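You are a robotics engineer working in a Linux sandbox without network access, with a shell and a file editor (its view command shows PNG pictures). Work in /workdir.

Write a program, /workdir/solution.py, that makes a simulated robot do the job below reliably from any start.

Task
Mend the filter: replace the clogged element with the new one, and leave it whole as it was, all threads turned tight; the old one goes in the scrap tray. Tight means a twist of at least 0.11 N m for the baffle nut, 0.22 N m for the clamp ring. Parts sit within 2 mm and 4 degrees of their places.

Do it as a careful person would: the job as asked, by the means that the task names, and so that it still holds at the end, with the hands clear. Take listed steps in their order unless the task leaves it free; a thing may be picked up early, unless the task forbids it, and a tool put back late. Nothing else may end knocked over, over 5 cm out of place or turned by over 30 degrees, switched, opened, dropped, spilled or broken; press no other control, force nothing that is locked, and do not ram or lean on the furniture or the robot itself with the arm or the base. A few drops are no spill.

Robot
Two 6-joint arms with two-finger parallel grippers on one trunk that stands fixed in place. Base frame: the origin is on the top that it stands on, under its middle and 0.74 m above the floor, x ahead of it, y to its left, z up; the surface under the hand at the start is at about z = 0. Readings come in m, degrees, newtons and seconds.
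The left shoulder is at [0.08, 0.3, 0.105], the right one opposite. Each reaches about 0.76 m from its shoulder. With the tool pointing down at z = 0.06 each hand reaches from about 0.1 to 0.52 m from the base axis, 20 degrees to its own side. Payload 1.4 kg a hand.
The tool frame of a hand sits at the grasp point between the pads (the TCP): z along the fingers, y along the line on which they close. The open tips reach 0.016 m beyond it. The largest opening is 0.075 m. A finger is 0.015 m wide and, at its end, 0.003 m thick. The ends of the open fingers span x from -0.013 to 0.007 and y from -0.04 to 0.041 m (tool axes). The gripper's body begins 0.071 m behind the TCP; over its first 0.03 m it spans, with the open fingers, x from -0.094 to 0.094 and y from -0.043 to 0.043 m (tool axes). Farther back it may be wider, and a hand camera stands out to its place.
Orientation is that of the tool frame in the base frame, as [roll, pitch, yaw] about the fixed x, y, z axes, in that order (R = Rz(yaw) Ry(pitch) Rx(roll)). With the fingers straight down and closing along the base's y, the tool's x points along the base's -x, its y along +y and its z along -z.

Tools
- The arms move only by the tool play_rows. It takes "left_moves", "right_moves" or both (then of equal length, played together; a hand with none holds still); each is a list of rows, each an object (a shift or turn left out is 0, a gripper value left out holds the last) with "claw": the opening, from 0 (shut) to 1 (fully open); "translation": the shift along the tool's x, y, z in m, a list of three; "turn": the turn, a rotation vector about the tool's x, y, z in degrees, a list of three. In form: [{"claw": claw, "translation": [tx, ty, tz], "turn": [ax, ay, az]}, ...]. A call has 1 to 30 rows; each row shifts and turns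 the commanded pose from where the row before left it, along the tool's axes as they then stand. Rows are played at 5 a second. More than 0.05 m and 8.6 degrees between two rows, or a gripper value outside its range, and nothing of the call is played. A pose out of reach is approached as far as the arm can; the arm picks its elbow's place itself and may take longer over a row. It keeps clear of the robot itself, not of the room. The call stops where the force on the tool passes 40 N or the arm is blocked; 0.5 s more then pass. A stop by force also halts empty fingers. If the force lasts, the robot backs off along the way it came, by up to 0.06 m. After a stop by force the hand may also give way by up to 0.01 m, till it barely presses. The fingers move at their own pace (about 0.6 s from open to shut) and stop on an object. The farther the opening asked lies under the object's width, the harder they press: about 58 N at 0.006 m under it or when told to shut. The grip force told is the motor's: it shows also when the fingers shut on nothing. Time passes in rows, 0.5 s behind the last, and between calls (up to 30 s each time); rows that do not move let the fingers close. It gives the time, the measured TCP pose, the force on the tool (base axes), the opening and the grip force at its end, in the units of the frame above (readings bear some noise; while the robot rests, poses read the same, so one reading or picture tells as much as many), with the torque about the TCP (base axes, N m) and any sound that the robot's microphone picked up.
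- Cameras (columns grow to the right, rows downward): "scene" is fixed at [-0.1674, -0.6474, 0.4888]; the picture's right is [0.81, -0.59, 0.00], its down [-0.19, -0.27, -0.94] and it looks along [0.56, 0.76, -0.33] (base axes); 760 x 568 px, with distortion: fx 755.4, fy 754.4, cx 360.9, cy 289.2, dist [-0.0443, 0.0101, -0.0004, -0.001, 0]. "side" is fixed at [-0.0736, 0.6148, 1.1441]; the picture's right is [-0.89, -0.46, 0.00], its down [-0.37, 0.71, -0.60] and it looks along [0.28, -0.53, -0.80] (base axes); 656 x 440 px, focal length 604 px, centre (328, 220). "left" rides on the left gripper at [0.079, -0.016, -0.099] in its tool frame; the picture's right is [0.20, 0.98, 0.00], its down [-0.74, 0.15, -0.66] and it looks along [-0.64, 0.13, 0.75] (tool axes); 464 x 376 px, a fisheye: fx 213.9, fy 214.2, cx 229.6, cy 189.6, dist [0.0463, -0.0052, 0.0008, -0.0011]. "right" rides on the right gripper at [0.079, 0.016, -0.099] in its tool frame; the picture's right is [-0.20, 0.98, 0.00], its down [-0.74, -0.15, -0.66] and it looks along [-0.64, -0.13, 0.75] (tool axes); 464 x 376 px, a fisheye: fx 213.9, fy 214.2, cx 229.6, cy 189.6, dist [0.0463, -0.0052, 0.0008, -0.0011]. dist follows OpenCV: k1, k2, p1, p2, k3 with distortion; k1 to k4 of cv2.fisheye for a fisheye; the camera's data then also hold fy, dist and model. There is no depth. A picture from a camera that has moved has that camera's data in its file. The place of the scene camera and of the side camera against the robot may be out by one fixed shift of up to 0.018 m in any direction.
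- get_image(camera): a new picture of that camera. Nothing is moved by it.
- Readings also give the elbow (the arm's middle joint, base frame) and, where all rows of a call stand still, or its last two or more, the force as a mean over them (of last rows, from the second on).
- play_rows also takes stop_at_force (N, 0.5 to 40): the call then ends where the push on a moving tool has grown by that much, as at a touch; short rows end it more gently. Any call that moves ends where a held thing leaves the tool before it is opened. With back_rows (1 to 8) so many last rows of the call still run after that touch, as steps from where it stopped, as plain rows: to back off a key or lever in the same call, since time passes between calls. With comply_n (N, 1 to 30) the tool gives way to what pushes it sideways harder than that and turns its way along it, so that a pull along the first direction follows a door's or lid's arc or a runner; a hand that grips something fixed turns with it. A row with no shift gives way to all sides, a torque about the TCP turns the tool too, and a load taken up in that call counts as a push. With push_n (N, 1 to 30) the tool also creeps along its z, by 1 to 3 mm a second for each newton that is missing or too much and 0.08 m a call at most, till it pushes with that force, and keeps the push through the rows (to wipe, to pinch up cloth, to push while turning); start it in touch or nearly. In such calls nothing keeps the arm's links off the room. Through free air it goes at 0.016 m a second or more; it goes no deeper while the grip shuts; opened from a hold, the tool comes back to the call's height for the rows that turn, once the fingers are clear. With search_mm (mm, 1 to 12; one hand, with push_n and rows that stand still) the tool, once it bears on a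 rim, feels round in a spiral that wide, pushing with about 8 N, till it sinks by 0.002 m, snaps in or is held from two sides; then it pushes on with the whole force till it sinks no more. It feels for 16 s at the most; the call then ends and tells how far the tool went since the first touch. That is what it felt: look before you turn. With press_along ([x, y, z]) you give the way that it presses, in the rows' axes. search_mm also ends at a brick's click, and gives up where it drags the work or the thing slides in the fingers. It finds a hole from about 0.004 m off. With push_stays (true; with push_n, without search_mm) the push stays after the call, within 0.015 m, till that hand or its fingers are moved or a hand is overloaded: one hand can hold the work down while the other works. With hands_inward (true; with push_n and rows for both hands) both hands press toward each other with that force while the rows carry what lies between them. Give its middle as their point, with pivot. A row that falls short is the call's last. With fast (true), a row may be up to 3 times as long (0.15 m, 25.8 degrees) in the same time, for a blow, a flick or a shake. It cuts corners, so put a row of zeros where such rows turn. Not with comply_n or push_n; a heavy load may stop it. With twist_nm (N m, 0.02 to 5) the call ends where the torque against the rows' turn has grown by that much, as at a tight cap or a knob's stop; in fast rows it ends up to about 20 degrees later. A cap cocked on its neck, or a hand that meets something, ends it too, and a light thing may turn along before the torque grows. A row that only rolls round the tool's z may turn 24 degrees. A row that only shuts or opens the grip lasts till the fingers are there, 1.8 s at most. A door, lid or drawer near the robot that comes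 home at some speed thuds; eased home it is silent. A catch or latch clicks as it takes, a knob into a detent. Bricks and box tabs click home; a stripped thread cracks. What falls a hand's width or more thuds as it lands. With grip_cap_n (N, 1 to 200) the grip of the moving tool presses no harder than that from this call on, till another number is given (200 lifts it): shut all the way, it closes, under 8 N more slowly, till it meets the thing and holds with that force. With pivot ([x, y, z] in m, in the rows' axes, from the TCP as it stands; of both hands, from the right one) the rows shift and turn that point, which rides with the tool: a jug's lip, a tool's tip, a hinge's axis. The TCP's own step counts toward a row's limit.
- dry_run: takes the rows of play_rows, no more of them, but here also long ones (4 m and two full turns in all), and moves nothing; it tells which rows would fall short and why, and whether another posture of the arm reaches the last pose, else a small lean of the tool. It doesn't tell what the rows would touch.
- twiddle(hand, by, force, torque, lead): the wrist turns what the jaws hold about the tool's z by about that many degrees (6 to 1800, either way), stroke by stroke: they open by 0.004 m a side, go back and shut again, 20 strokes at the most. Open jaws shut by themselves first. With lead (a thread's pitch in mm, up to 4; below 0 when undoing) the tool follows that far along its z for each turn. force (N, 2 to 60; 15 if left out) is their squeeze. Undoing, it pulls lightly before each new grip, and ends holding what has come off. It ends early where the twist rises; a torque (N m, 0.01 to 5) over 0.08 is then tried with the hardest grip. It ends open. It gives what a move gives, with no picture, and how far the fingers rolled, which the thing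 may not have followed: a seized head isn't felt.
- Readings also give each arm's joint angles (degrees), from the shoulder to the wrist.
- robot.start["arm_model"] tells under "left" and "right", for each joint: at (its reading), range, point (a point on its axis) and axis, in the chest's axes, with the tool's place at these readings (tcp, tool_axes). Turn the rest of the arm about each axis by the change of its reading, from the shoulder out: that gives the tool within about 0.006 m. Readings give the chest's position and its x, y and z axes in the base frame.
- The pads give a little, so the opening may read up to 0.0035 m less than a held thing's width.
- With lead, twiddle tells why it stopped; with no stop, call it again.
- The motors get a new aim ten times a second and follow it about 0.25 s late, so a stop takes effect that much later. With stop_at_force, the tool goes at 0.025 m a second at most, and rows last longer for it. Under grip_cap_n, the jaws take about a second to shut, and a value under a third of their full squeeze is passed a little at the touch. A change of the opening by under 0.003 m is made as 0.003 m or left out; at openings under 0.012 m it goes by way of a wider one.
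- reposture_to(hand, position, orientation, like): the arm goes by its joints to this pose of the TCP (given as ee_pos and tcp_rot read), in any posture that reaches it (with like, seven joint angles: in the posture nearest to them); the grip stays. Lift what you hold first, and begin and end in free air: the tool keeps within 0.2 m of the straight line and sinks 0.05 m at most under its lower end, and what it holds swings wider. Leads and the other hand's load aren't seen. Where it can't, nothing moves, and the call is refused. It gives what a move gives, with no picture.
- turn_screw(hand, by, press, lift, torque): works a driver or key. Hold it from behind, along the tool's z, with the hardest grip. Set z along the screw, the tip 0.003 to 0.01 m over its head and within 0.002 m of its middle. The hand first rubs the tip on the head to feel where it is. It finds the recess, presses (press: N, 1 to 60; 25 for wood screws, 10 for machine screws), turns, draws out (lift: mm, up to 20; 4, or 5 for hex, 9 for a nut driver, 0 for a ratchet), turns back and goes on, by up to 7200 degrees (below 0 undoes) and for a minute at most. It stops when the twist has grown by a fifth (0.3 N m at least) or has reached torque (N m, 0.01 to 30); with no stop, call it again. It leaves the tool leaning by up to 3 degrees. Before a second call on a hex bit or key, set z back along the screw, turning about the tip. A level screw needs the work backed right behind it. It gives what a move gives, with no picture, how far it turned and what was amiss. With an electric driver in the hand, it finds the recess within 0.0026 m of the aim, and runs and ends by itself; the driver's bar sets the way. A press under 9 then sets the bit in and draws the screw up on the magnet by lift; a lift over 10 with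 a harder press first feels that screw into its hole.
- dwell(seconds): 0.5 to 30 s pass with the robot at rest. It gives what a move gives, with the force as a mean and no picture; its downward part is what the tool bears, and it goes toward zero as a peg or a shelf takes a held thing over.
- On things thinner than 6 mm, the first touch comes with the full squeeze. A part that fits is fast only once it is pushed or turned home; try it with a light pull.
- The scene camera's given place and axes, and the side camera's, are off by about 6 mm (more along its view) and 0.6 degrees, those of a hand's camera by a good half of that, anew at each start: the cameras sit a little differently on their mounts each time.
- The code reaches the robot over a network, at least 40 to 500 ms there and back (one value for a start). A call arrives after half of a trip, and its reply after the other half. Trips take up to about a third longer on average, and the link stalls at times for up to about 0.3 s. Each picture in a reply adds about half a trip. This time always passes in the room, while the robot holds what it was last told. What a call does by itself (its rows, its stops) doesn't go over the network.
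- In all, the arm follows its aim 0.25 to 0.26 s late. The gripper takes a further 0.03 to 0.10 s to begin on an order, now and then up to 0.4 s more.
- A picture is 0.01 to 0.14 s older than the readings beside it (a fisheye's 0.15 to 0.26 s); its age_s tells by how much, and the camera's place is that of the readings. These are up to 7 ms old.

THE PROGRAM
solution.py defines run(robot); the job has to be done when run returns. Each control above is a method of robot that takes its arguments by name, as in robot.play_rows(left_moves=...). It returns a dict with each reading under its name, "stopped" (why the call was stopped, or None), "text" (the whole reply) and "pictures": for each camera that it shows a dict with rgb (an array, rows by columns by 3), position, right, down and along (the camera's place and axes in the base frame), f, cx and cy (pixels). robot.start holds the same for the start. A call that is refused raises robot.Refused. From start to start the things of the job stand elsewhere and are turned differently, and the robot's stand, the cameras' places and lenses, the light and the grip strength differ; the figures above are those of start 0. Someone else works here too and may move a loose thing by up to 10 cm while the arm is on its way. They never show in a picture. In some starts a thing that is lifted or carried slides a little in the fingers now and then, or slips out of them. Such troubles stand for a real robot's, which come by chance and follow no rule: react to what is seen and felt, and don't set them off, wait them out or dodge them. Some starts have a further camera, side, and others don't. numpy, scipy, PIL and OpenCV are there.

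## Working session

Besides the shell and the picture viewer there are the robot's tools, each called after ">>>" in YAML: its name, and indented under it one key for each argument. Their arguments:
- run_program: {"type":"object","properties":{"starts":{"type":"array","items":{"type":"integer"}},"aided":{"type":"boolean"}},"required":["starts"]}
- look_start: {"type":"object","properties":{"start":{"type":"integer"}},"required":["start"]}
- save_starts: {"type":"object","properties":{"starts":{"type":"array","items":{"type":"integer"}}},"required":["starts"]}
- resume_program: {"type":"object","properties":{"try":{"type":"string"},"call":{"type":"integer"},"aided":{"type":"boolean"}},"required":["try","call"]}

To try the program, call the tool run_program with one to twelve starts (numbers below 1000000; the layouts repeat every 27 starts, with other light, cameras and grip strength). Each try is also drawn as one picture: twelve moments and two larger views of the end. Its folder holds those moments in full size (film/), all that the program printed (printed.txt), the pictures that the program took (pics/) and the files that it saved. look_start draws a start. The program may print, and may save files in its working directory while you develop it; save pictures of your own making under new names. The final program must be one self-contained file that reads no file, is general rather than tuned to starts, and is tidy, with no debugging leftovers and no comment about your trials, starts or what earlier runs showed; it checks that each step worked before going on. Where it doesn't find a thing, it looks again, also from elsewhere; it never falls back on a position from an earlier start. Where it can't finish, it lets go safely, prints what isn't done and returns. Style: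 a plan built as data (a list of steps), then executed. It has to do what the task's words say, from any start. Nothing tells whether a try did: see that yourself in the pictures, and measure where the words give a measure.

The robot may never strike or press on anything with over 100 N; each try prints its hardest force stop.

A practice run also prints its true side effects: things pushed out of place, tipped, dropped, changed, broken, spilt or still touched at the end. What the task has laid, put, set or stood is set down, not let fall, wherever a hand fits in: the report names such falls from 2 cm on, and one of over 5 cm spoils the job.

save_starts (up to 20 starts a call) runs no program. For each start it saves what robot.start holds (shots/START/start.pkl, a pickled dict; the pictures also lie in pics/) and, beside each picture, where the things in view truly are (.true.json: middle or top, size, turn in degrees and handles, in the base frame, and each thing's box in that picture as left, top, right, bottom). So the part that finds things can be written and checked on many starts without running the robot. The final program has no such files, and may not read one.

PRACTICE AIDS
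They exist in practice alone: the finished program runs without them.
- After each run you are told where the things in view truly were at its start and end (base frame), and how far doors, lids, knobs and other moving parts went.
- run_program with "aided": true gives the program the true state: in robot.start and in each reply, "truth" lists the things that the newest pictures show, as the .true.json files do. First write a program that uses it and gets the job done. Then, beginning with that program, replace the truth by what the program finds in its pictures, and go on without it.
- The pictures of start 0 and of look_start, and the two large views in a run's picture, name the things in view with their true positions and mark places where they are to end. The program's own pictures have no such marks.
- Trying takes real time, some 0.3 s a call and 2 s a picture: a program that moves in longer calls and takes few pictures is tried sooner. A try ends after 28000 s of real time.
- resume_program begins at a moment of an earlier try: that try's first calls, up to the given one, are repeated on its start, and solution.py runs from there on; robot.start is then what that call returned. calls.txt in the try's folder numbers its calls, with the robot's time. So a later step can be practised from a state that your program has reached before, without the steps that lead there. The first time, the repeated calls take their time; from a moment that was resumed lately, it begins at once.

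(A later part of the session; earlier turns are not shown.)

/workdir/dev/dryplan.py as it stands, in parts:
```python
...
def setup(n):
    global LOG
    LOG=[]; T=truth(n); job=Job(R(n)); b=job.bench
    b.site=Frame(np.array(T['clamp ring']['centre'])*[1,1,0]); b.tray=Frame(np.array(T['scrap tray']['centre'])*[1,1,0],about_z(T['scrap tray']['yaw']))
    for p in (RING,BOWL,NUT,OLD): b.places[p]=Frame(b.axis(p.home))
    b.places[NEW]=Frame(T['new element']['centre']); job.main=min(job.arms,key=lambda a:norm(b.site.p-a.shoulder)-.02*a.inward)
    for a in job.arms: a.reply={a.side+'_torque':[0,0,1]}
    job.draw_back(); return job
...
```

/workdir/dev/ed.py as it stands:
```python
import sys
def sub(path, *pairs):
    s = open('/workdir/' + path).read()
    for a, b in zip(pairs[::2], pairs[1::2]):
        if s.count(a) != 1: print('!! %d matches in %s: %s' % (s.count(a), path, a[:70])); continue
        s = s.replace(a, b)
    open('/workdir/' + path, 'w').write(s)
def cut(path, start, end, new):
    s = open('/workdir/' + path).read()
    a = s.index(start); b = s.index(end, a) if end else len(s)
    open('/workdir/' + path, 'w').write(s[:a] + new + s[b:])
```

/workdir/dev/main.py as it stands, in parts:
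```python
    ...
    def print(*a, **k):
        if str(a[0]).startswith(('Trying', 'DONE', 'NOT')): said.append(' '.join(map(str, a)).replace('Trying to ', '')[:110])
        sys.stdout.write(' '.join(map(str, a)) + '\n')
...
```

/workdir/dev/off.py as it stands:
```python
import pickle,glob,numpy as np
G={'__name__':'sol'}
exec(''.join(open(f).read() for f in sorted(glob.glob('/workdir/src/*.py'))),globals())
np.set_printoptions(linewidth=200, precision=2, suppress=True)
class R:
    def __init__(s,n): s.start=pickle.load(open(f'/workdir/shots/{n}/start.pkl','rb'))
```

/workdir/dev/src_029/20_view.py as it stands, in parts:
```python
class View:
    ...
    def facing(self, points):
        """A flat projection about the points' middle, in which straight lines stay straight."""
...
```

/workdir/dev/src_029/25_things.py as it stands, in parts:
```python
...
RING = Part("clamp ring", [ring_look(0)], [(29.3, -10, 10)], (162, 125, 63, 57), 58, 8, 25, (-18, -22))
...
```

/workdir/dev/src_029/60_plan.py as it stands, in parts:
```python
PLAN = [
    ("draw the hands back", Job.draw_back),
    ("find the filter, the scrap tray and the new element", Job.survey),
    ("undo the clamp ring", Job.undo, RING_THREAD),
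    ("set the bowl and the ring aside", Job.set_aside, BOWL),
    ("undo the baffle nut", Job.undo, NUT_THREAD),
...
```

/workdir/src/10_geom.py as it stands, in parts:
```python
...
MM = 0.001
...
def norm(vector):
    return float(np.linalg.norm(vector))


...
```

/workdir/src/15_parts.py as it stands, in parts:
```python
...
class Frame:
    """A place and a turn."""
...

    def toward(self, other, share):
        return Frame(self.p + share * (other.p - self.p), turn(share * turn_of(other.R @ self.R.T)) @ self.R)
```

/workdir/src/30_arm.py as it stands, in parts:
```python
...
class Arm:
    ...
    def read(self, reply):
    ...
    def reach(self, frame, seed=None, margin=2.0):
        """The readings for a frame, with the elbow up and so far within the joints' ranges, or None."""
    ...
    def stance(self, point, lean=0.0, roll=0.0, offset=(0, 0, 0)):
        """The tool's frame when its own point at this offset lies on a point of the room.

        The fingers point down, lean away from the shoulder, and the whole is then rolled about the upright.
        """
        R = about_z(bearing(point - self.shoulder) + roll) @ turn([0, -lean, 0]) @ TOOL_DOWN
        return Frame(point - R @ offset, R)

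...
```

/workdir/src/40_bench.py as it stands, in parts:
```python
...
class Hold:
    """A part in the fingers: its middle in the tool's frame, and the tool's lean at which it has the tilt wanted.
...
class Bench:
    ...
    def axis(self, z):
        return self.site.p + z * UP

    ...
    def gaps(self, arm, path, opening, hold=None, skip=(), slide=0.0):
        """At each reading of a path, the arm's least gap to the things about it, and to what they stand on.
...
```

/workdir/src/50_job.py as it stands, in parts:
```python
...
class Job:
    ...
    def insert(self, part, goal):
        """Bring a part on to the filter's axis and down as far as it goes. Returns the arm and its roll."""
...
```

```bash
cd /workdir && sed -n 1,380p src/50_job.py
```

```text
class Thread:
    """A threaded part and how the hand turns it: in strokes between two rolls, going round the filter's axis.

    rolls: the strokes' ends and, between them, the roll at which the hand comes in. They count towards the other arm.
    step, twist: the last turning is done in steps of so many degrees, till the twist has grown by so many N m.
    """

    def __init__(self, part, pitch, turns, lean, rolls, offset, step, twist):
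        self.part, self.pitch, self.turns, self.rolls, self.step, self.twist = part, pitch * MM, turns, rolls, step, twist
        self.hold = Hold(part, np.array(offset) * MM, lean)
        self.loose = part.home + self.pitch * turns


RING_THREAD = Thread(RING, 2, 3, -18, (-130, -90, -45), (-1, 0, 11), 6, 0.55)
NUT_THREAD = Thread(NUT, 1, 6, 4, (-100, 90, 100), (0, 0, 10), 8, 0.3)


class Goal:
    """Where a part's middle is to go, at what tilt, from how far above, and the arms and rolls that may bring it there."""

    def __init__(self, point, over, arms, tilt=0, rolls=(0, 30, -30, 60, -60, 90, -90, 120, -120, 150, -150, 180)):
        self.point, self.over, self.arms, self.tilt, self.rolls = point, over, arms, tilt, rolls


PULL = 14 * MM
# The merits of a fit that is worth a closer look, and of one that is believed.
LIKELY, SURE = 1.2, 1.5
# Where a hand looks round from: radius, heading, height, lean.
LOOKOUTS = [(0.22, heading, 0.2, 14) for heading in (75, 40, 5)]
FURTHER_LOOKOUTS = [(radius, heading, 0.19, 14) for radius in (0.3, 0.18) for heading in (-30, 0, 25, 50, 75, 95)]


def companions(part):
    return [BOWL, RING] if part in (BOWL, RING) else [part]


class Job:
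    def __init__(self, robot):
        self.robot, self.arms = robot, [Arm(robot, side) for side in ("right", "left")]
        self.bench = Bench(self.arms)
        self.main = self.active = self.arms[0]
        self.last_taken, self.ring_top = np.zeros(3), UP

    # Moving and looking

    def lookout(self, arm, radius, heading, z, lean, roll=0):
        return arm.stance(arm.around(radius, heading, z), lean, roll * arm.inward)

    def go(self, arm, goal, opening):
        path = None if goal is None else self.bench.route(arm, goal, opening)
        if path is None or not arm.may_follow(path):
            return False
        arm.follow(path)
        return True

    def rest(self, arm):
        if np.abs(arm.q - arm.resting).max() > 5 and not self.go(arm, arm.resting, arm.opening):
            raise Trouble("the %s arm finds no clear way back" % arm.side)

    def try_travel(self, arm, frame, opening=None):
        """Put the other arm at rest and go there by a clear path, if there is one."""
        self.rest(self.arms[arm is self.arms[0]])
        self.active = arm
        if opening and arm.opening < opening - 3 * MM:
            arm.claw(opening)
        if not self.go(arm, arm.reach(frame), arm.opening):
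            return False
        if opening and arm.opening > opening + 3 * MM:
            arm.claw(opening)
        return True

    def travel(self, arm, frame, opening=None):
        if not self.try_travel(arm, frame, opening):
            raise Trouble("the %s arm finds no clear way" % arm.side)

    def look(self, arm):
        """A picture from the hand. Where it shows the filter's plate, that trues the arm up."""
        view = arm.look()
        if len(arm.fixes) < 2:
            seen = find_plate(view)
            if seen is None:
                return view
            self.bench.site = self.bench.site or seen
            view.stand(self.bench.site @ seen.inverse() @ Frame(view.t, view.R))
        fix = fit_plate(view, self.bench.site, (9, 5, 2.5, 2) if len(arm.fixes) < 4 else (4, 2.5, 2))
        if fix:
            arm.note_fix(*fix)
        view.stand(arm.pose() @ arm.mount())
        return view

    def rides(self, part, frame):
        """Whether this is the upright bowl with the ring round its foot."""
        return part is BOWL and RING not in self.bench.places and tilt_of(frame) < UPRIGHT

    def trace(self, view, part, guess, least=0.12):
        """A part that rests on the bench near a guess, or None."""
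        looks = IN_RING if self.rides(part, guess) else part.looks
        frame, share = best_fit([view], looks, (guess, shift_looks([view], looks, guess, 14)), (4, 4, 0.5, 0, 0, 4), (5, 3, 2))
        return frame if share > 0.5 and contrast([view], looks, frame)[0] > least else None

    def hints(self, view, part, z):
        """Points at this height where a view shows the part's colour and nothing else is known to be."""
        others = [solid.corners() for solid in self.bench.solids(companions(part))]
        points = [view.on_level(pixel, z) for pixel in patches(view, part.looks[0])]
        return [point for point in points if self.in_reach(point) and not view.covered(point[None], others, 0.01)[0]]

    def in_reach(self, point):
        return point[0] > -0.05 and min(norm(point - arm.shoulder) for arm in self.arms) < 0.47

    def spot(self, view, part):
        """A part that stands upright anywhere on the bench, or None."""
        middle = part.looks[0].middle
        seen = (self.trace(view, part, Frame(point - middle), 0.4) for point in self.hints(view, part, part.half + middle[2]))
        return next(filter(None, seen), None)

    def look_round(self, near):
        """Pictures of the bench round a point from several sides."""
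        views = []
        for arm in sorted(self.arms, key=lambda arm: norm(near - arm.shoulder)):
            away = (near - arm.shoulder)[:2]
            place = np.clip(norm(away), 0.2, 0.36), bearing(away) * arm.inward
            for roll in (0, 70, -70) if len(views) < 2 else ():
                if any(self.try_travel(arm, self.lookout(arm, *place, z, 12, roll), OPEN) for z in (0.13, 0.16, 0.19)):
                    views.append(self.look(arm))
        return views

    def examine(self, part, near):
        """Seek a part round a point, and once more from right over it if it shows farther off. Notes its frame."""
        for last in (False, True):
            views = self.look_round(near)
            frame, merit = self.on_axis(views, part), SURE
            if frame is None:
                ring = self.bench.places[RING] if part is BOWL and self.is_near_ring(near) else None
                frame, merit = find_pose(views, part, self.bench.things(companions(part)), ring)
            if merit < LIKELY or not self.in_reach(frame.p):
                return False
            if last or norm((frame.p - near)[:2]) < 0.04:
                break
            near = frame.p
        if merit >= SURE:
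            self.bench.places[part] = frame
        return merit >= SURE

    def on_axis(self, views, part):
        """The frame of a part that two or more views show sitting on the filter, or None."""
        heights = [self.sight(view, part, part.stages[-1]) for view in views]
        heights = [z for z in heights if z is not None and z > part.home - 2.5 * MM]
        return Frame(self.bench.axis(np.mean(heights))) if len(heights) > 1 and np.ptp(heights) < 4 * MM else None

    def note_tray(self, view, least):
        tray, share = find_tray(view, self.bench.tray)
        if share > least:
            self.bench.tray = tray
        return share

    def search(self, found):
        """Look round with either hand till found(view) is true."""
        for lookouts in (LOOKOUTS, FURTHER_LOOKOUTS):
            for arm in sorted(self.arms, key=lambda arm: arm is not self.main):
                for lookout in lookouts:
                    if self.try_travel(arm, self.lookout(arm, *lookout)) and found(self.look(arm)):
                        return True
        return False

    def seek(self, part, nears):
        """Seek a part near these points first, then wherever it shows, and at last wherever its colour does."""
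        tried, hints = [], []

        def found_at(point):
            if len(tried) > 11 or any(norm((point - before)[:2]) < 0.05 for before in tried):
                return False
            tried.append(point)
            return self.examine(part, point)

        def found_in(view):
            hints.extend(self.hints(view, part, 0.02))
            frame, merit = find_pose([view], part, self.bench.things(companions(part)))
            return merit > LIKELY and self.in_reach(frame.p) and found_at(frame.p)

        if not (any(map(found_at, nears)) or self.search(found_in)
                or any(map(found_at, sorted(hints, key=lambda hint: norm(hint - nears[0]))))):
            raise Trouble("the %s is nowhere to be seen" % part.name)

    def locate(self, part):
        """A part's frame. One that is lost is sought, beginning under the hand, or, for the bowl, at its ring.

        The ring looks alike from both ends: it faces as the bowl that is in it does, or else as it last did.
        """
        places, hand = self.bench.places, self.active.pose().p
        if part not in places:
            self.seek(part, [self.locate(RING).p, hand] if part is BOWL else [hand])
            if part is BOWL and self.is_near_ring(places[BOWL].p, 0.042):
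                self.ring_top = places[BOWL].R[:, 2]
            if part in (BOWL, RING):
                places[RING] = places[RING].facing(self.ring_top)
            if part is BOWL and tilt_of(places[BOWL]) < UPRIGHT and self.ring_is_round(places[BOWL]):
                del places[RING]
        return places[part]

    def is_near_ring(self, point, within=0.06):
        return norm((point - self.bench.places[RING].p)[:2]) < within

    def ring_is_round(self, bowl):
        ring = self.bench.places.get(RING)
        return ring is not None and from_line(ring.p, *bowl.place([-0.05 * UP, 0.005 * UP])) < 0.012

    def find_tray(self):
        if not self.search(lambda view: self.note_tray(view, 0.3) > 0.3):
            raise Trouble("the scrap tray is nowhere to be seen")

    # Getting to know the bench

    def draw_back(self):
        for arm in self.arms:
            arm.follow(between(arm.q, arm.resting))

    def calibrate(self, arm):
        """Find the filter with this hand and look at its plate from several sides."""
        for heading in (45, 70, 20, 95):
            if not arm.fixes:
                arm.follow(between(arm.q, arm.reach(self.lookout(arm, 0.22, heading, 0.2, 14))))
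                view = self.look(arm)
        if not arm.fixes:
            raise Trouble("the %s hand doesn't find the filter" % arm.side)
        for part in (RING, BOWL, NUT, OLD):
            self.bench.places[part] = Frame(self.bench.axis(part.home))
        for most, aside, z, lean, roll in ((0.26, 0, 0.2, 14, 0), (0.29, -18, 0.19, 12, 25), (0.36, 0, 0.19, 16, 70),
                                           (0.36, 0, 0.18, 16, 0), (0.36, 0, 0.19, 16, -70)):
            away = self.bench.site.p - arm.shoulder
            if self.try_travel(arm, self.lookout(arm, min(most, norm(away)), bearing(away) * arm.inward + aside, z, lean, roll)):
                view = self.look(arm)
                if len(arm.finger_fixes) < 3:
                    arm.note_fingers(view)
        if len(arm.fixes) < 4:
            raise Trouble("the %s hand sees too little of the filter" % arm.side)

    def survey(self):
        tray_share = 0.3
        for arm in self.arms:
            self.rest(self.arms[arm is self.arms[0]])
            self.calibrate(arm)
            for lookout in LOOKOUTS:
                if self.try_travel(arm, self.lookout(arm, *lookout)):
                    view = self.look(arm)
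                    tray_share = max(tray_share, self.note_tray(view, tray_share))
                    frame, known = self.spot(view, NEW), self.bench.places.get(NEW)
                    if frame is not None and (known is None or norm(frame.p - view.t) < 0.35):
                        self.bench.places[NEW] = frame
        self.main = min(self.arms, key=lambda arm: norm(self.bench.site.p - arm.shoulder) - 0.02 * arm.inward)
        self.locate(NEW)
        if self.bench.tray is None:
            self.find_tray()

    # Taking and setting down

    def on_filter(self, point):
        return norm((point - self.bench.site.p)[:2]) < 0.015

    def landing(self, arm, hold, goal):
        """The roll at which the arm can best set a held part on its goal, or None."""
        best, balls = (3 * MM, None), hand_balls(arm, hold.opening)
        lowest = (hold.stance(arm, goal.point, 0).place(balls[:, :3])[:, 2] - balls[:, 3]).min()
        for roll in goal.rolls if lowest > -3 * MM and norm((goal.point - arm.shoulder)[:2]) < 0.5 else ():
            path = arm.reaches(hold.stance(arm, goal.point + rise * UP, roll) for rise in (0, goal.over))
            if path:
                things, floors = self.bench.gaps(arm, path, hold.opening, skip=[hold.part] + [RING] * (hold.part is BOWL))
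                if things.min() > best[0] and floors.min() > -5 * MM:
                    best = things.min(), roll
            if best[0] > 8 * MM:
                break
        return best[1]

    def closings(self, arm, part, frame, goal):
        """The tool's frames at which the fingers close on a part, each with a cost."""
        if tilt_of(frame) < UPRIGHT:
            leans = part.leans + (() if self.on_filter(goal.point) else (20, 30, 40, -10))
            return [(2 * rank + 0.03 * abs(roll), arm.stance(frame.p + part.rise * UP, lean, roll))
                    for rank, lean in enumerate(leans) for roll in range(-120, 121, 10)]
        axis = frame.R[:, 2]
        flat = tilt_of(frame) > 180 - UPRIGHT
        headings = range(0, 360, 20) if flat else (bearing(axis), bearing(axis) + 180)
        ways = [(2 * rank, heading, spot) for heading in headings for rank, spot in enumerate(part.spots)]
        if goal.tilt == 90 and abs(tilt_of(frame) - 90) < 20 and part is not BOWL:
            ways += [(6, bearing(axis) + side, 0) for side in (-90, 90)]
        return [(cost + 0.3 * back + 0.003 * lean ** 2, Frame(frame.p + spot * axis, about_z(heading) @ turn([0, -lean, 0]) @ TOOL_DOWN)
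                 @ Frame(-back * MM * UP)) for (cost, heading, spot), lean, back in product(ways, range(-50, 56, 5), (0, 5, 10))]

    def grasps(self, part, frame, goals):
        """Ways to take a part from which it can be brought to one of these goals, best first: the arm, the tool's frame, the hold."""
        ways, landings = [], {}
        ground = min(0, frame.p[2] - part.rests_at(tilt_of(frame)) - 1 * MM)
        skip = [part, RING] if part is BOWL and tilt_of(frame) < UPRIGHT else [part]
        for arm in goals[0].arms:
            stretch = max(0.3, *(norm((point - arm.shoulder)[:2]) for point in (frame.p, goals[0].point)))
            for cost, tool in self.closings(arm, part, frame, goals[0]) if norm((frame.p - arm.shoulder)[:2]) < 0.52 else ():
                hold = hold_of(part, tool, frame, goals[0].tilt)
                path = abs(hold.lean) < 62 and arm.reaches([tool, self.hover(part, frame, tool)])
                if path:
                    things, floors = self.bench.gaps(arm, path, hold.opening, skip=skip)
                    if things.min() > 2 * MM and floors.min() > ground:
                        ways.append((cost + 0.003 * hold.lean ** 2 + 60 * stretch - min(things.min() / MM, 25), arm, tool, hold))
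        for _, arm, tool, hold in sorted(ways, key=lambda way: way[0]):
            alike = arm, hold.width, round(hold.lean), *np.round(hold.middle / (2 * MM))
            if alike not in landings:
                landings[alike] = any(self.landing(arm, hold, goal) is not None for goal in goals)
            if landings[alike]:
                yield arm, tool, hold

    def hover(self, part, frame, tool):
        return tool.shifted((frame.place(part.points)[:, 2].max() + 0.03 - tool.p[2]) * UP)

    def approach(self, part, frame, goals):
        """Bring an open hand over a part, for the best grasp to which there is a clear way. Returns that grasp, or None."""
        for arm, tool, hold in islice(self.grasps(part, frame, goals), 30):
            if self.try_travel(arm, self.hover(part, frame, tool), hold.opening) and arm.may_follow(arm.path_through([tool])):
                return arm, tool, hold
        return None

    def confirm(self, arm, part):
        """Look for a part where it is thought to be, and note where it is. False if it isn't about there."""
        view, known = self.look(arm), self.bench.places[part]
        if self.on_filter(known.p):
            return True
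        del self.bench.places[part]
        seen = self.trace(view, part, known) or tilt_of(known) < UPRIGHT and self.spot(view, part)
        if seen:
            self.bench.places[part] = seen
        elif part is BOWL:
            self.bench.places.pop(RING, None)
        return bool(seen) and norm(seen.p - known.p) < 0.01

    def grip(self, arm, hold, force):
        arm.claw(0, force)
        if abs(arm.opening - hold.width) > 4 * MM:
            arm.claw(hold.opening)
            raise Trouble("the fingers missed the %s" % hold.part.name)

    def holder(self, part):
        return next((arm for arm in self.arms if arm.hold and arm.hold.part is part), None)

    def pick(self, part, goals):
        """Pick a part up for one of these goals, unless it turns out to be elsewhere. False if no hand can."""
        planned = self.bench.places[part]
        grasp = goals and self.approach(part, planned, goals)
        if not grasp:
            return False
        arm, tool, hold = grasp

        def aim(frame):
            return frame @ planned.inverse() @ tool if abs(tilt_of(planned) - 90) < 90 - UPRIGHT else tool.shifted(frame.p - planned.p)

        if self.confirm(arm, part):
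            frame = self.bench.places[part]
            arm.line(aim(frame))
            view = self.look(arm)
            if not self.on_filter(frame.p):
                frame = self.trace(view, part, frame) or frame
            arm.settle(aim(frame), 1.2 * MM)
            del self.bench.places[part]
            self.grip(arm, hold, part.force)
            self.lift(arm, part, frame, goals[0].tilt)
        return True

    def lift(self, arm, part, frame, tilt=0):
        """Take the gripped part over and draw it straight up."""
        arm.hold, self.last_taken = hold_of(part, arm.pose(), frame, tilt), frame.p
        if part is BOWL and self.ring_is_round(frame):
            del self.bench.places[RING]
        rise = max(part.clear - frame.p[2], 0.005) if self.on_filter(frame.p) else 0.015
        arm.line(arm.pose().shifted(rise * UP))

    def take(self, part, goal, lying_goal=None):
        """Get a part into a hand that can bring it to its goal, by way of the bench where need be. Returns the arm."""
        for _ in range(8):
            if self.holder(part):
                return self.holder(part)
            aim = goal if tilt_of(self.locate(part)) < UPRIGHT else lying_goal
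            if not (aim and self.pick(part, [aim])):
                self.set_aside(part, min(goal.arms, key=lambda arm: norm(goal.point - arm.shoulder)))
        raise Trouble("the %s can't be taken up" % part.name)
```

```bash
cd /workdir && sed -n 381,706p src/50_job.py; cat src/60_plan.py
```

```text
    def refit(self, arm):
        """See how the part now sits in the fingers, in which it may have slid down."""
        view, hold, tool = self.look(arm), arm.hold, arm.pose()
        looks = IN_HANGING_RING if self.rides(hold.part, tool @ hold.frame) else hold.part.near
        guesses = [(tool @ hold.frame).shifted(-slide * UP) for slide in np.arange(0, hold.part.slide + 0.013, 0.005)]
        seen, share = best_fit([view], looks, guesses, (2, 0.5, 2, 0, 3, 0), (8, 4, 2.5, 2), tool.R)
        if share > 0.55:
            arm.hold = hold_of(hold.part, tool, seen, abs(hold.tilt))
        return view

    def carry(self, arm, goals):
        """Bring the held part over the first goal that the arm gets to, with room for it to have slid if it reaches so high.

        Returns that goal and the hand's roll.
        """
        for goal in goals:
            roll = self.landing(arm, arm.hold, goal)
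            for spare in (1, 0.5, 0) if roll is not None else ():
                point = goal.point + (goal.over + spare * arm.hold.part.slide) * UP
                if self.try_travel(arm, arm.hold.stance(arm, point, roll)):
                    return goal, roll
        raise Trouble("the %s can't be brought to its place" % arm.hold.part.name)

    def release(self, arm, point):
        hold, arm.hold = arm.hold, None
        frame = arm.pose() @ hold.frame
        self.bench.places[hold.part] = Frame(point, frame.R) if tilt_of(frame) > 45 else Frame(point)
        if hold.part is RING:
            self.ring_top = frame.R[:, 2]
        arm.claw(hold.opening)

    def lower(self, arm, tool):
        """Go down to this frame, or as far as the held part lets the hand."""
        arm.line(tool.shifted(0.01 * UP), free=False)
        arm.line(tool, 0.003, free=False)
        if arm.pose().p[2] > tool.p[2] + 7 * MM:
            arm.relax()

    def set_down(self, arm, goal, roll):
        part, turned = arm.hold.part, arm.hold.tilt or abs(arm.hold.lean) > 38
        self.lower(arm, arm.hold.stance(arm, goal.point - 0.002 * UP, roll))
        self.release(arm, goal.point)
        arm.line(self.hover(part, self.bench.places[part], arm.pose()))
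        if turned:
            del self.bench.places[part]
        else:
            self.confirm(arm, part)
        self.locate(part)

    def parkings(self, part, tilt, user):
        """Free places on the bench: first those that are near the filter and handy for the arm that is to use the part."""
        bench, goals = self.bench, []
        points = box(np.arange(0.06, 0.45, 0.015), np.arange(-0.57, 0.58, 0.015), [part.rests_at(tilt)])
        points = points[solids_on(Frame(bench.between_shoulders()), TRUNK_FOOT)[0].distance(points * [1, 1, 0]) > 0.095]
        room = np.min([solid.distance(points) for solid in bench.solids([part]) + bench.floors()], 0)
        for loose in (bench.tray, bench.places.get(NEW)):
            if loose and not self.on_filter(loose.p) and part is not NEW:
                room = np.minimum(room, 0.55 * np.linalg.norm(points - loose.p, axis=1))
        unhandy = np.maximum(np.abs(np.linalg.norm((points - user.shoulder)[:, :2], axis=1) - 0.29) - 0.04, 0)
        merit = 6 * np.minimum(room, 0.1) - np.linalg.norm(points - bench.site.p, axis=1) - 12 * unhandy
        for k in np.argsort(-merit):
            if room[k] > 0.04 and all(norm((points[k] - other)[:2]) > 0.05 for other in [self.last_taken] + [goal.point for goal in goals]):
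                goals.append(Goal(points[k], 0.045, self.arms, tilt))
        return goals[:40]

    def set_aside(self, part, user=None):
        """Put a part on a free place of the bench, as near to upright as a hand can turn it."""
        user = user or self.main
        for _ in range(4):
            if not self.holder(part):
                tilts = part.releases(tilt_of(self.locate(part)))
                if not any(self.pick(part, self.parkings(part, tilt, user)) for tilt in tilts):
                    del self.bench.places[part]
                    raise Trouble("no hand can get at the %s" % part.name)
        arm = self.holder(part)
        if arm is None:
            raise Trouble("the %s can't be taken up" % part.name)
        goal, roll = self.carry(arm, self.parkings(part, abs(arm.hold.tilt), user))
        self.refit(arm)
        self.set_down(arm, goal, roll)

    def in_tray(self, part):
        return not self.holder(part) and np.all(np.abs(self.bench.tray.local(self.locate(part).p)) < [0.055, 0.04, 0.03])

    def scrap(self, part):
        def goal(tilt):
            return Goal(self.bench.tray.p + (0.004 + part.rests_at(tilt)) * UP, 0.045, self.arms, tilt)

        for _ in range(4):
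            if self.in_tray(part):
                return
            arm = self.take(part, goal(0), goal(90))
            aim, roll = self.carry(arm, [goal(abs(arm.hold.tilt))])
            if self.note_tray(self.refit(arm), 0.25) <= 0.25:
                self.find_tray()
            elif norm(goal(aim.tilt).point - aim.point) < 0.012:
                self.set_down(arm, aim, roll)
        if not self.in_tray(part):
            raise Trouble("the %s isn't in the scrap tray" % part.name)

    # Putting parts on the filter

    def feel(self, arm, z, roll):
        """Lower the held part to this height on the filter's axis, circling where it comes to rest above that."""
        hold, axis = arm.hold, self.bench.axis(z - 3 * MM)

        def down():
            return arm.pose().place(hold.middle)[2] < z + 2.2 * MM

        if arm.pose().place(hold.middle)[2] > z + 0.02:
            arm.line(hold.stance(arm, axis + 0.013 * UP, roll), 0.005, free=False)
        arm.line(hold.stance(arm, axis, roll), 0.003, free=False)
        for radius in (1.2, 2.2, 3.2, 4.2):
            if not down():
                circle = [axis + about_z(angle) @ [radius * MM, 0, 0] for angle in range(0, 361, 30)]
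                arm.follow(arm.path_through([hold.stance(arm, point, roll) for point in circle + [axis]]), free=False)
        return down()

    def insert(self, part, goal):
        """Bring a part on to the filter's axis and down as far as it goes. Returns the arm and its roll."""
        arm = self.take(part, goal)
        roll = self.carry(arm, [goal])[1]
        for _ in range(3):
            self.refit(arm)
            arm.settle(arm.hold.stance(arm, self.bench.axis(part.clear), roll))
            if all(self.feel(arm, z, roll) for z in part.stages):
                return arm, roll
            arm.line(arm.hold.stance(arm, self.bench.axis(part.clear), roll))
        raise Trouble("the %s doesn't go down into its place" % part.name)

    def sight(self, view, part, z):
        """The height of a part on the filter's axis near this one, or None if the view doesn't show it there."""
        guesses = [Frame(self.bench.axis(z + rise * MM)) for rise in (0, 5, -5)]
        seen, share = best_fit([view], part.near, guesses, (0.4, 0.4, 4, 0, 0, 0), (6, 4, 2.5, 2))
        return seen.p[2] if share > 0.55 else None

    def measure(self, arm, part, z):
        """Note the height of a part on the filter's axis, looking from higher up where need be. None if it isn't seen."""
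        for _ in range(3):
            seen = self.sight(self.look(arm), part, z)
            if seen is not None:
                self.bench.places[part] = Frame(self.bench.axis(seen))
                return seen
            arm.follow(ladder(arm, arm.q, arm.pose().p[2] + 0.02))
        return None

    def mount(self, part):
        seat = part.stages[-1]
        arm, _ = self.insert(part, Goal(self.bench.axis(seat), part.clear - seat, self.arms))
        self.release(arm, self.bench.axis(seat))
        arm.line(arm.pose().shifted(0.02 * UP))
        z = self.measure(arm, part, seat)
        if z is None or z > seat + 2.5 * MM:
            raise Trouble("the %s doesn't sit in its place" % part.name)

    def mount_ring(self):
        """The ring has come along with the bowl, unless the two have fallen apart."""
        if RING in self.bench.places or self.measure(self.active, RING, RING_THREAD.loose) is None:
            self.mount(RING)
        self.bench.places[RING] = Frame(self.bench.axis(RING_THREAD.loose))

    # Threads

    def height(self, part):
        return self.bench.places[part].p[2]

    def orbit(self, hold, rolls, heights, free=False):
        arm, count = self.main, int(abs(rolls[1] - rolls[0]) / 7) + 2
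        marks = np.linspace((rolls[0], heights[0]), (rolls[1], heights[1]), count)[1:]
        arm.follow(arm.path_through([hold.stance(arm, self.bench.axis(z), roll) for roll, z in marks]), free)

    def sweep(self, thread):
        """The roll at which the hand comes to a threaded part, and the two ends of the strokes that it can reach."""
        arm = self.main
        low, way_in, high = np.sort(np.array(thread.rolls) * arm.inward)

        def reaches(roll, rise):
            heights = thread.part.home, thread.loose + rise
            return all(arm.reach(thread.hold.stance(arm, self.bench.axis(z), roll)) is not None for z in heights)

        def last(rolls):
            passed = takewhile(lambda roll: reaches(roll, 0.01), rolls)
            return next((roll for roll in list(passed)[::-1] if reaches(roll, PULL + 3 * MM)), way_in)

        low, high = last(np.arange(way_in, low - 1, -5)), last(np.arange(way_in, high + 1, 5))
        if high - low < 25:
            raise Trouble("the hand has no room to turn the %s" % thread.part.name)
        return way_in, low, high

    def enter(self, thread, undoing):
        """Bring the open fingers round a threaded part, ready for a stroke. Returns the strokes' ends."""
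        arm, z = self.main, self.height(thread.part)
        way_in, low, high = self.sweep(thread)
        self.travel(arm, thread.hold.stance(arm, self.bench.axis(z + 0.01), way_in), thread.part.opening)
        self.look(arm)
        self.orbit(thread.hold, (way_in, low if undoing else high), (z + 0.01, z), free=True)
        self.look(arm)
        arm.settle(thread.hold.stance(arm, self.bench.axis(z), low if undoing else high))
        return low, high

    def stroke(self, thread, start, end, press=0.0, hold=None):
        before = self.height(thread.part)
        after = np.clip(before + thread.pitch * (end - start) / 360, thread.part.home, thread.loose)
        self.orbit(hold or thread.hold, (start, end), (before - press, after - press))
        self.bench.places[thread.part] = Frame(self.bench.axis(after))

    def swing_back(self, thread, start, end):
        self.main.claw(thread.part.opening)
        self.orbit(thread.hold, (start, end), [self.height(thread.part)] * 2, free=True)

    def comes_off(self):
        """Pull lightly on the gripped part, and lower it again. True if it came along."""
        arm = self.main
        before = arm.pose()
        arm.line(before.shifted(PULL * UP), free=False)
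        off = arm.pose().p[2] - before.p[2] > PULL / 2 and arm.reply[arm.side + "_contact_force"][2] > -8
        arm.line(before, free=False)
        return off

    def undo(self, thread):
        arm, part = self.main, thread.part
        low, high = self.enter(thread, undoing=True)
        for count in range(int(540 * thread.turns / (high - low))):
            self.grip(arm, thread.hold, 25 if count or self.height(part) > thread.loose - thread.pitch else 40)
            turning = count or self.height(part) < thread.loose
            if turning:
                self.stroke(thread, low, high)
            if self.height(part) > thread.loose - thread.pitch / 4 and self.comes_off():
                self.bench.places[part] = Frame(self.bench.axis(thread.loose))
                return self.lift(arm, part, self.bench.places.pop(part)) if part is NUT else arm.claw(part.opening)
            if turning:
                self.swing_back(thread, high, low)
        self.measure(arm, part, part.home)
        raise Trouble("the %s doesn't come off its thread" % part.name)

    def start_nut(self):
        thread = NUT_THREAD
        low, high = self.sweep(thread)[1:]
        goal = Goal(self.bench.axis(thread.loose), NUT.clear - thread.loose, [self.main], rolls=(high - 10, high - 25))
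        arm, roll = self.insert(NUT, goal)
        hold, arm.hold = arm.hold, None
        self.bench.places[NUT] = Frame(goal.point)
        self.stroke(thread, roll, low + 10, 3 * MM, hold)
        off = self.comes_off()
        arm.claw(NUT.opening)
        if off:
            self.bench.places[NUT] = Frame(goal.point)
            raise Trouble("the baffle nut doesn't catch its thread")

    def start_ring(self):
        thread = RING_THREAD
        low, high = self.enter(thread, undoing=False)
        for count in range(10):
            self.grip(self.main, thread.hold, 20)
            self.stroke(thread, high, low, 2 * MM)
            if count and not self.comes_off():
                return self.main.claw(RING.opening)
            if count:
                self.bench.places[RING] = Frame(self.bench.axis(thread.loose))
            self.swing_back(thread, low, high)
        raise Trouble("the clamp ring doesn't catch its thread")

    def tighten(self, thread):
        """Run a part down with a grip that slips before harm is done, then turn it on in steps till the twist is up."""
        arm, part = self.main, thread.part
        low, high = self.enter(thread, undoing=False)
        while (left := (self.height(part) - part.home) / thread.pitch * 360 - 40) > 15:
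            end = max(low, high - left)
            self.grip(arm, thread.hold, 6)
            self.stroke(thread, high, end)
            self.swing_back(thread, end, high)
        idle = 0.25
        for _ in range(int(540 / (high - low))):
            self.grip(arm, thread.hold, 28)
            for roll in np.arange(high, low + thread.step - 1, -thread.step):
                self.stroke(thread, roll, roll - thread.step)
                twist = arm.reply[arm.side + "_torque"][2]
                if twist > max(idle, 0.05) + thread.twist:
                    arm.claw(part.opening)
                    return arm.line(arm.pose().shifted(0.012 * UP))
                idle = min(idle, twist)
            self.swing_back(thread, roll - thread.step, high)
        raise Trouble("the %s doesn't come tight" % part.name)

    def check_seat(self, thread):
        part = thread.part
        z = self.measure(self.main, part, part.home)
        if z is None:
            raise Trouble("the %s isn't seen in its place" % part.name)
        if z > part.home + 2.5 * MM:
            self.tighten(thread)
            raise Trouble("the %s stood %.0f mm high" % (part.name, (z - part.home) / MM))

    # Trouble and the end

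    def put_down(self, arm):
        """Lower the held part where it is till it rests on something, and let go of it."""
        hold, tool = arm.hold, arm.pose()
        bottom = (tool @ hold.frame).place(hold.part.points)[:, 2].min()
        for depth in np.linspace(0, bottom + 2 * MM, int(bottom / 0.008) + 2)[1:]:
            arm.line(tool.shifted(-depth * UP), 0.004, free=False)
            if arm.pose().p[2] > tool.p[2] - depth + 6 * MM:
                break
        arm.relax()
        arm.hold = None
        arm.claw(hold.opening)

    def recover(self):
        """Get the hands free and up, setting down what they hold."""
        for arm in self.arms:
            try:
                if arm.hold:
                    self.set_aside(arm.hold.part)
            except (Trouble, self.robot.Refused):
                if arm.hold:
                    self.put_down(arm)
            if arm.reply[arm.side + "_finger_force"] > 2:
                arm.claw(arm.opening + 0.02)
            arm.follow(self.bench.way_up(arm, arm.q, arm.opening, 0.14))

    def withdraw(self):
        for arm in self.arms:
            self.rest(arm)


PLAN = [
    ("draw the hands back", Job.draw_back),
    ("find the filter, the scrap tray and the new element", Job.survey),
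    ("undo the clamp ring", Job.undo, RING_THREAD),
    ("set the bowl and the ring aside", Job.set_aside, BOWL),
    ("undo the baffle nut", Job.undo, NUT_THREAD),
    ("set the baffle nut aside", Job.set_aside, NUT),
    ("put the clogged element in the scrap tray", Job.scrap, OLD),
    ("put the new element on the stem", Job.mount, NEW),
    ("start the baffle nut on its thread", Job.start_nut),
    ("tighten the baffle nut", Job.tighten, NUT_THREAD),
    ("see that the baffle nut is down", Job.check_seat, NUT_THREAD),
    ("put the bowl back", Job.mount, BOWL),
    ("have the clamp ring round the bowl", Job.mount_ring),
    ("start the clamp ring on its thread", Job.start_ring),
    ("tighten the clamp ring", Job.tighten, RING_THREAD),
    ("see that the clamp ring is down", Job.check_seat, RING_THREAD),
    ("take the hands clear", Job.withdraw),
]
ATTEMPTS = 6


def perform(job, words, action, *things):
    """Carry out one step, going on from what is then found if it meets trouble."""
    for attempt in range(ATTEMPTS):
        try:
            if attempt:
                job.recover()
            action(job, *things)
            return True
        except (Trouble, job.robot.Refused) as trouble:
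            print("Trying to %s: %s." % (words, trouble))
    return False


def run(robot):
    job = Job(robot)
    for number, step in enumerate(PLAN):
        if not perform(job, *step):
            perform(job, "let go", Job.recover)
            perform(job, *PLAN[-1])
            print("Not done: %s." % "; ".join(words for words, *_ in PLAN[number:-1] or PLAN[-1:]))
            return
    print("The filter is mended.")
```

```bash
cd /workdir && python3 - <<'E'
import sys; sys.path.insert(0,'dev')
from ed import sub
sub('src/15_parts.py','''    def toward(self, other, share):''','''    def facing(self, way):
        """Itself, or itself turned over, so that its z has this sense."""
        return self if self.R[:, 2] @ way >= 0 else Frame(self.p, self.R * [1, -1, -1])

    def toward(self, other, share):''')
E
cat /tmp/d.py; cat dryall.sh; cat dev/dry.py 2>/dev/null | head -150; cat dev/main.py dev/dbg.py
```

```text
import sys; sys.argv=sys.argv[:1]
exec(open('/workdir/dev/dryplan.py').read())
import io,contextlib
for n in (0,1,2,9,13,15,24,6):
    with contextlib.redirect_stdout(io.StringIO()):
        job=setup(n); b=job.bench
        for w,action,*th in PLAN[2:12]: action(job,*th)
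    b.places[RING]=Frame(job.parkings(RING,0,job.main)[0].point); print(n,end=' ')
    try: job.mount_ring(); print(' ok')
    except Trouble as e: print('FAIL',e)
cd /workdir; (python3 dev/dryplan.py 0 1 2 3 4 5 6 7 8 9 10 11 12 13 > /tmp/a.txt 2>&1 &  python3 dev/dryplan.py 14 15 16 17 18 19 20 21 22 23 24 25 26 > /tmp/b.txt 2>&1; wait); cat /tmp/a.txt /tmp/b.txt
import time, traceback
TRUTH = {}
NAMES = {RING: 'clamp ring', BOWL: 'filter bowl', NUT: 'baffle nut', OLD: 'clogged element', NEW: 'new element'}
def _image(self, **kw):
    self.n += 1
    r = self._r.get_image(**kw); TRUTH.clear(); TRUTH.update({t['name']: t for t in r.get('truth', [])}); return r
Counted.get_image = _image
def true_of(job, part):
    t = TRUTH.get(NAMES[part])
    if t is None or getattr(job, 'F', None) is None: return None
    return job.bench.site.place(np.array(t['centre']) - job.F), t['tilt'], t['yaw']
def brief(x):
    if isinstance(x, (Part,)): return x.name
    if isinstance(x, Thread): return x.part.name
    if isinstance(x, Arm): return x.side
    if isinstance(x, Frame): return str((x.p * 1e3).round(1)) + (' tilt %.0f@%.0f' % (tilt_of(x), bearing(x.R[:, 2])) if tilt_of(x) > 3 else '')
    if isinstance(x, Goal): return 'goal' + str((x.point * 1e3).round(0)) + (' tilt %d' % x.tilt if x.tilt else '')
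    if isinstance(x, (float, np.floating)): return '%.4g' % x
    if isinstance(x, tuple): return '(' + ' '.join(brief(y) for y in x) + ')'
    if isinstance(x, (View, Hold, list)): return '.'
    return str(x)
def traced(name, after=None, args=True):
    f = getattr(Job, name)
    def g(job, *a, **k):
        r = f(job, *a, **k)
        extra = after(job, r, *a) if after else ''
        if extra is not None: print(f'  [{job.robot.n}]', name, *map(brief, a if args else ()), '->', brief(r), extra)
        return r
    setattr(Job, name, g)
_look = Job.look
def _keeping(job, arm):
    n = len(arm.fixes); v = _look(job, arm)
    keep(arm, v, f'{arm.robot.n}:' + sys._getframe(1).f_code.co_name + '<' + sys._getframe(2).f_code.co_name)
    SHOTS[-1].update(truth={NAMES[p]: true_of(job, p) for p in NAMES} if job.bench.site else {}, fixed=len(arm.fixes) > n,
                     hold=arm.hold and (arm.hold.part.name, arm.hold.middle.copy(), arm.hold.lean + arm.hold.tilt))
    return v
Job.look = _keeping
SHARE = [0]
_fl = best_fit
def best_fit(*a):
    r = _fl(*a); SHARE[0] = r[1]; return r
def _err(job, frame, part):
    t = true_of(job, part)
    return ('' if t is None else f'err {(frame.p - t[0]) * 1e3}' if frame else f'true {t[0] * 1e3}') + (f' true tilt {t[1]}' if t and t[1] > 2 else '') + f' share {SHARE[0]:.2f}' + ('' if SHOTS[-1]['fixed'] else ' nofix')
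def _held(job, r, arm, *a):
    h = arm.hold; t = true_of(job, h.part)
    return f'hold {(h.middle * 1e3).round(1)} lean {h.lean:.1f} share {SHARE[0]:.2f}' + ('' if t is None else f' true {(arm.pose().local(t[0]) * 1e3).round(1)} tilt {t[1]}')
traced('trace', lambda job, r, view, part, *a: part.name + ' ' + _err(job, r, part), False)
traced('measure', lambda job, r, arm, part, z: _err(job, job.bench.places.get(part), part))
_fp = find_pose
def find_pose(*a):
    r = _fp(*a); SHARE[0] = r[1]; return r
traced('examine', lambda job, r, p, near: f'{(near[:2] * 1e3).round()} {p.name} {brief(job.bench.places.get(p))} {_err(job, job.bench.places.get(p), p)}', False)
traced('put_down')
traced('refit', _held)
traced('approach', lambda job, r, *a: f'for tilt {a[2][0].tilt}' + (f' lean {r[2].lean:.0f} w {r[2].width * 1e3:.0f} q {r[0].q.round(0)}' if r else ''))
traced('carry'); traced('note_tray', lambda job, r, *a: brief(job.bench.tray) if r > .2 and job.active.hold else None)
_off = Job.comes_off
def _pull(job):
    n = len(open('log.txt').readlines()); r = _off(job); L = open('log.txt').readlines()
    z = [float(l.split('p=[')[1].split(']')[0].split(',')[2]) for l in L[n - 1:n + 1]]
    print(f'  [{job.robot.n}] pull {r} rise {(z[1] - z[0]) * 1e3:.1f} f', L[n].split('f=')[1].split(']')[0]); return r
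Job.comes_off = _pull
traced('feel', lambda job, r, arm, z, roll: f'at {(job.bench.site.local(arm.pose().place(arm.hold.middle)) * 1e3).round(1)}')
TQ = []
traced('stroke', lambda job, r, th, a, b, *k: TQ.append(job.main.reply[job.main.side + '_torque'][2]) if abs(a - b) < 9 else None)
traced('tighten', lambda job, r, *a: (str(TQ), TQ.clear())[0])
NUMBER = [0]
_go = Job.go
def _dropping_go(job, arm, goal, opening):
    # development only: let the held part fall part of the way along a carry, in motion
    if arm.hold and NUMBER[0] in DROPS and goal is not None and (path := job.bench.route(arm, goal, opening)):
        share = DROPS.pop(NUMBER[0]) or RNG[0].uniform(0.2, 0.9)
        rows = [row for row, _ in arm.rows(arm.lead(path)[0])]
        k = int(share * len(rows)); rows = rows[:k + 3]; rows[k]['claw'] = 1.0
        hold, arm.hold = arm.hold, None
        for i in range(0, len(rows), 30): arm.read(job.robot.play_rows(**{arm.side + '_moves': rows[i:i + 30]}))
        print('  TEST DROP at', (arm.pose().place(hold.middle) - job.bench.site.p) * 1e3, 'share %.2f' % share)
        arm.aim_known = False
        raise Dropped('test drop of the ' + hold.part.name)
    return _go(job, arm, goal, opening)
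RNG = []
Job.go = _dropping_go
_recover = Job.recover
def _noting_recover(job):
    ckpt(job.robot, 'trouble%d' % job.robot.n, (job, NUMBER[0])); return _recover(job)
Job.recover = _noting_recover
def run(robot):
    first, said = 0, []
    if RESUME:
        robot, (job, first) = restore(robot, '/workdir/runs/' + RESUME)
        if 'trouble' in RESUME: _recover(job)
    else:
        robot = Counted(robot); job = Job(robot)
        T = {t['name']: t for t in robot.start.get('truth', [])}
        job.F = np.array(T['clamp ring']['centre']) * [1, 1, 0] if 'clamp ring' in T else None
    RNG.append(np.random.default_rng(int(abs(sum(robot.start['right_ee_pos'])) * 1e4) + SPIN))
    global print
    def print(*a, **k):
        if str(a[0]).startswith(('Trying', 'DONE', 'NOT')): said.append(' '.join(map(str, a)).replace('Trying to ', '')[:110])
        sys.stdout.write(' '.join(map(str, a)) + '\n')
    try:
        for number in range(first, min(LAST, len(PLAN))):
            step = PLAN[number]; NUMBER[0] = number
            ckpt(robot, str(number), (job, number))
            print(f'STEP {number} [{robot.n}] t={max(a.reply["time_s"] for a in job.arms)} cpu={time.process_time():.0f}', step[0])
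            if not perform(job, *step):
                print('NOT DONE', step[0]); break
        else: print('DONE', robot.n)
    except Exception: traceback.print_exc(file=sys.stdout); said.append('EXCEPTION')
    sys.stdout.write(' ' * 2700 + '>> ' + ' / '.join([x for x in said if 'test drop' not in x][:3] + said[3:][-1:]) + '\n')
    save(site=job.bench.site and (job.bench.site.p, job.bench.site.R))
RESUME, LAST, DROPS, SPIN = None, 4, {3: 0}, 2
import pickle
np.set_printoptions(linewidth=200, precision=2, suppress=True)
SHOTS = []
def truth(robot, cam):
    r = robot.get_image(camera=cam)
    return {t['name']: t for t in r.get('truth', [])}
def show(a, tag, goal=None):
    P = a.pose(); r = a.reply
    e = '' if goal is None else f' err={(P.p-goal.p)*1e3} rot={turn_of(P.R@goal.R.T)}'
    lag = '' if a.command is None else f' lag={a.command-a.motors}'
    print(f"{tag} t={r['time_s']} p={P.p*1e3}{e}{lag} f={r[a.side+'_contact_force']} tq={r[a.side+'_torque']} o={a.opening} g={r[a.side+'_finger_force']} {r['stopped'] or ''}", *[f'{k}:{v}' for k, v in r.items() if 'sound' in k or 'hear' in k])
def keep(a, view, tag):
    v = view; t = a.pose()
    SHOTS.append(dict(tag=tag, side=a.side, tool=(t.p, t.R), q=a.q, opening=a.opening, view=dict(rgb=v.rgb.clip(0, 255).astype(np.uint8) if len(SHOTS) < 200 else None, position=v.t, right=v.R[:, 0], down=v.R[:, 1], along=v.R[:, 2], f=v.focal[0], fy=v.focal[1], cx=v.centre[0], cy=v.centre[1], dist=v.k)))
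def save(**k):
    pickle.dump((SHOTS[:200], k), open('shots.pkl', 'wb'))
class Counted:
    def __init__(self, robot, n=0): self._r, self.n, self.start = robot, n, robot.start
    def __getattr__(self, k):
        if k == 'Refused': return self._r.Refused
        f = getattr(self._r, k)
        def g(**kw):
            self.n += 1
            r = f(**kw)
            if k == 'play_rows':
                s = 'left' if 'left_moves' in kw else 'right'
                extra = {x: y for x, y in r.items() if 'sound' in x or 'hear' in x or 'micro' in x}
                open('log.txt', 'a').write(f"{self.n} t={r['time_s']} {s[0]} {sys._getframe(2).f_code.co_name}<{sys._getframe(3).f_code.co_name} n={len(kw[s + '_moves'])} p={r[s + '_ee_pos']} o={r[s + '_opening']} g={r[s + '_finger_force']} f={r[s + '_contact_force']} tq={r[s + '_torque']} {r['stopped'] or ''} {extra or ''}\n")
                if extra or r['stopped']: print(f'  [{self.n}] !!', r['stopped'], extra, 'o', r[s + '_opening'])
            return r
        return g
import io, sys, types
class _P(pickle.Pickler):
    def persistent_id(self, o):
        if isinstance(o, Counted): return 'robot'
        if isinstance(o, type) and globals().get(o.__name__) is o and o.__module__ == Frame.__module__: return 'cls:' + o.__name__
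        if isinstance(o, (Part, Thread)): return 'cls:' + [k for k, v in globals().items() if v is o][0]
        if isinstance(o, dict) and 'pictures' in o and 'text' in o: return ('reply', {k: v for k, v in o.items() if k != 'pictures'})
def ckpt(robot, name, state):
    b = io.BytesIO(); _P(b).dump((robot.n, state)); open(f'ck_{name}.pkl', 'wb').write(b.getvalue())

def restore(robot, path):
    robot = Counted(robot)
    class U(pickle.Unpickler):
        def persistent_load(self, i):
            if isinstance(i, tuple): return i[1]
            return robot if i == 'robot' else globals()[i[4:]]
    robot.n, state = U(open(path, 'rb')).load()
    return robot, state
```

```bash
cd /workdir && cat dev/dryplan.py && cat > /tmp/d2.py <<'E'
import sys; sys.argv=sys.argv[:1]
exec(open('/workdir/dev/dryplan.py').read())
import io,contextlib
for n in (0,2,13):
    with contextlib.redirect_stdout(io.StringIO()):
        job=setup(n); b=job.bench
        for w,action,*th in PLAN[2:12]: action(job,*th)
    arm=job.main
    print(n, arm.side, norm((b.site.p-arm.shoulder)[:2]))
    for lean in (-18,-22,-26):
        hold=Hold(RING,np.array([0,0,8])*MM,lean)
        out=[]
        for roll in range(-180,180,30):
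            r=[arm.reach(hold.stance(arm,b.axis(z*MM),roll)) for z in (63,125,162)]
            s=''.join('-' if q is None else 'r' for q in r)
            if r[0] is not None:
                t,f=b.gaps(arm,r[:1],hold.opening,skip=[RING]); s+='%.0f'%(t.min()*1e3)
            out.append(f'{roll}:{s}')
        print(lean,' '.join(out))
E
python3 /tmp/d2.py
```

```text
# kinematic stand-in for the robot: checks that the planner finds its ways on every layout
exec(open('/workdir/dev/off.py').read())
import json,sys,time
def truth(n):
    T={}
    for f in glob.glob(f'/workdir/shots/{n}/pics/*.true.json'):
        d=json.load(open(f))
        for t in (d if isinstance(d,list) else d.get('things',d)): T[t['name']]=t
    return T
def follow(s,path,free=True):
    s.motors=path[-1].copy(); s.flank=np.zeros(6); LOG.append(len(path))
def claw(s,o,force=40): s.opening=o if o else s.want
Arm.follow=follow; Arm.may_follow=lambda s,p:True; Arm.claw=claw; Arm.note_fingers=lambda s,v:None
Job.look=lambda s,a:None; Job.trace=lambda s,v,p,f:f; Job.confirm=lambda s,a,p:True; Job.refit=lambda s,a:None; Job.note_tray=lambda s,*a:1; Job.measure=lambda s,a,p,z:(s.bench.places.__setitem__(p,Frame(s.bench.axis(z))),z)[1]
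def grip(s,arm,hold,force): arm.opening=hold.width
Job.grip=grip; Arm.relax=lambda s:None
_co=Job.comes_off
def co(s,*a): return sys._getframe(1).f_code.co_name=='undo'
Job.comes_off=co
_ap=Job.approach
def ap(s,part,frame,goals):
    r=_ap(s,part,frame,goals)
    if r: arm,tool,hold=r; q=arm.reach(tool); print(f' {part.name[:4]}:{arm.side[0]} l{hold.lean:.0f} r{-q[5]:.0f} g{s.bench.gaps(arm,[q],hold.opening,skip=[part,RING])[0][0]*1e3:.0f}'+(f' t{goals[0].tilt}' if goals[0].tilt else '')+(' ends' if hold.width!=part.width else ''),end='')
    return r
Job.approach=ap
def setup(n):
    global LOG
    LOG=[]; T=truth(n); job=Job(R(n)); b=job.bench
    b.site=Frame(np.array(T['clamp ring']['centre'])*[1,1,0]); b.tray=Frame(np.array(T['scrap tray']['centre'])*[1,1,0],about_z(T['scrap tray']['yaw']))
    for p in (RING,BOWL,NUT,OLD): b.places[p]=Frame(b.axis(p.home))
    b.places[NEW]=Frame(T['new element']['centre']); job.main=min(job.arms,key=lambda a:norm(b.site.p-a.shoulder)-.02*a.inward)
    for a in job.arms: a.reply={a.side+'_torque':[0,0,1]}
    job.draw_back(); return job
for n in map(int,sys.argv[1:]):
    t0=time.time(); job=setup(n); b=job.bench; print(n,end='')
    for words,action,*things in PLAN[2:]:
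        try: action(job,*things)
        except Trouble as t: print('\n   FAIL',words,t,end=''); break
        if action is Job.set_aside: print(' @',(b.places[things[0]].p[:2]*1e3).round().astype(int),end='')
    print(' sweeps',[int(x) for t in (RING_THREAD,NUT_THREAD) for x in job.sweep(t)[1:]],end='')
    print(' rows',sum(LOG),'cpu %.0f'%(time.time()-t0))
0 right 0.3200937518915357
-18 -180:--- -150:--- -120:rrr2 -90:rr-2 -60:r--2 -30:r--2 0:--- 30:r--2 60:r--2 90:rr-2 120:rrr2 150:---
-22 -180:--- -150:--- -120:rrr4 -90:rr-4 -60:r--4 -30:--- 0:--- 30:--- 60:r--4 90:rr-4 120:rrr4 150:---
-26 -180:--- -150:--- -120:rrr7 -90:rr-7 -60:r--7 -30:--- 0:--- 30:--- 60:r--7 90:rr-7 120:rrr7 150:---
2 right 0.3606383368417728
-18 -180:--- -150:--- -120:rrr2 -90:rr-2 -60:r--2 -30:--- 0:--- 30:--- 60:r--2 90:rr-2 120:rrr2 150:---
-22 -180:--- -150:--- -120:rrr4 -90:rr-4 -60:r--4 -30:--- 0:--- 30:--- 60:r--4 90:rr-4 120:rrr4 150:---
-26 -180:--- -150:--- -120:rrr7 -90:rr-7 -60:--- -30:--- 0:--- 30:--- 60:--- 90:rr-7 120:rrr7 150:---
13 right 0.3161645457669155
-18 -180:--- -150:--- -120:rrr2 -90:rr-2 -60:r--2 -30:r--2 0:--- 30:r--2 60:r--2 90:rr-2 120:rrr2 150:---
-22 -180:--- -150:--- -120:rrr4 -90:rr-4 -60:r--4 -30:--- 0:--- 30:--- 60:r--4 90:rr-4 120:rrr4 150:---
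-26 -180:--- -150:--- -120:rrr7 -90:rr-7 -60:r--7 -30:--- 0:--- 30:--- 60:r--7 90:rr-7 120:rrr7 150:---
```

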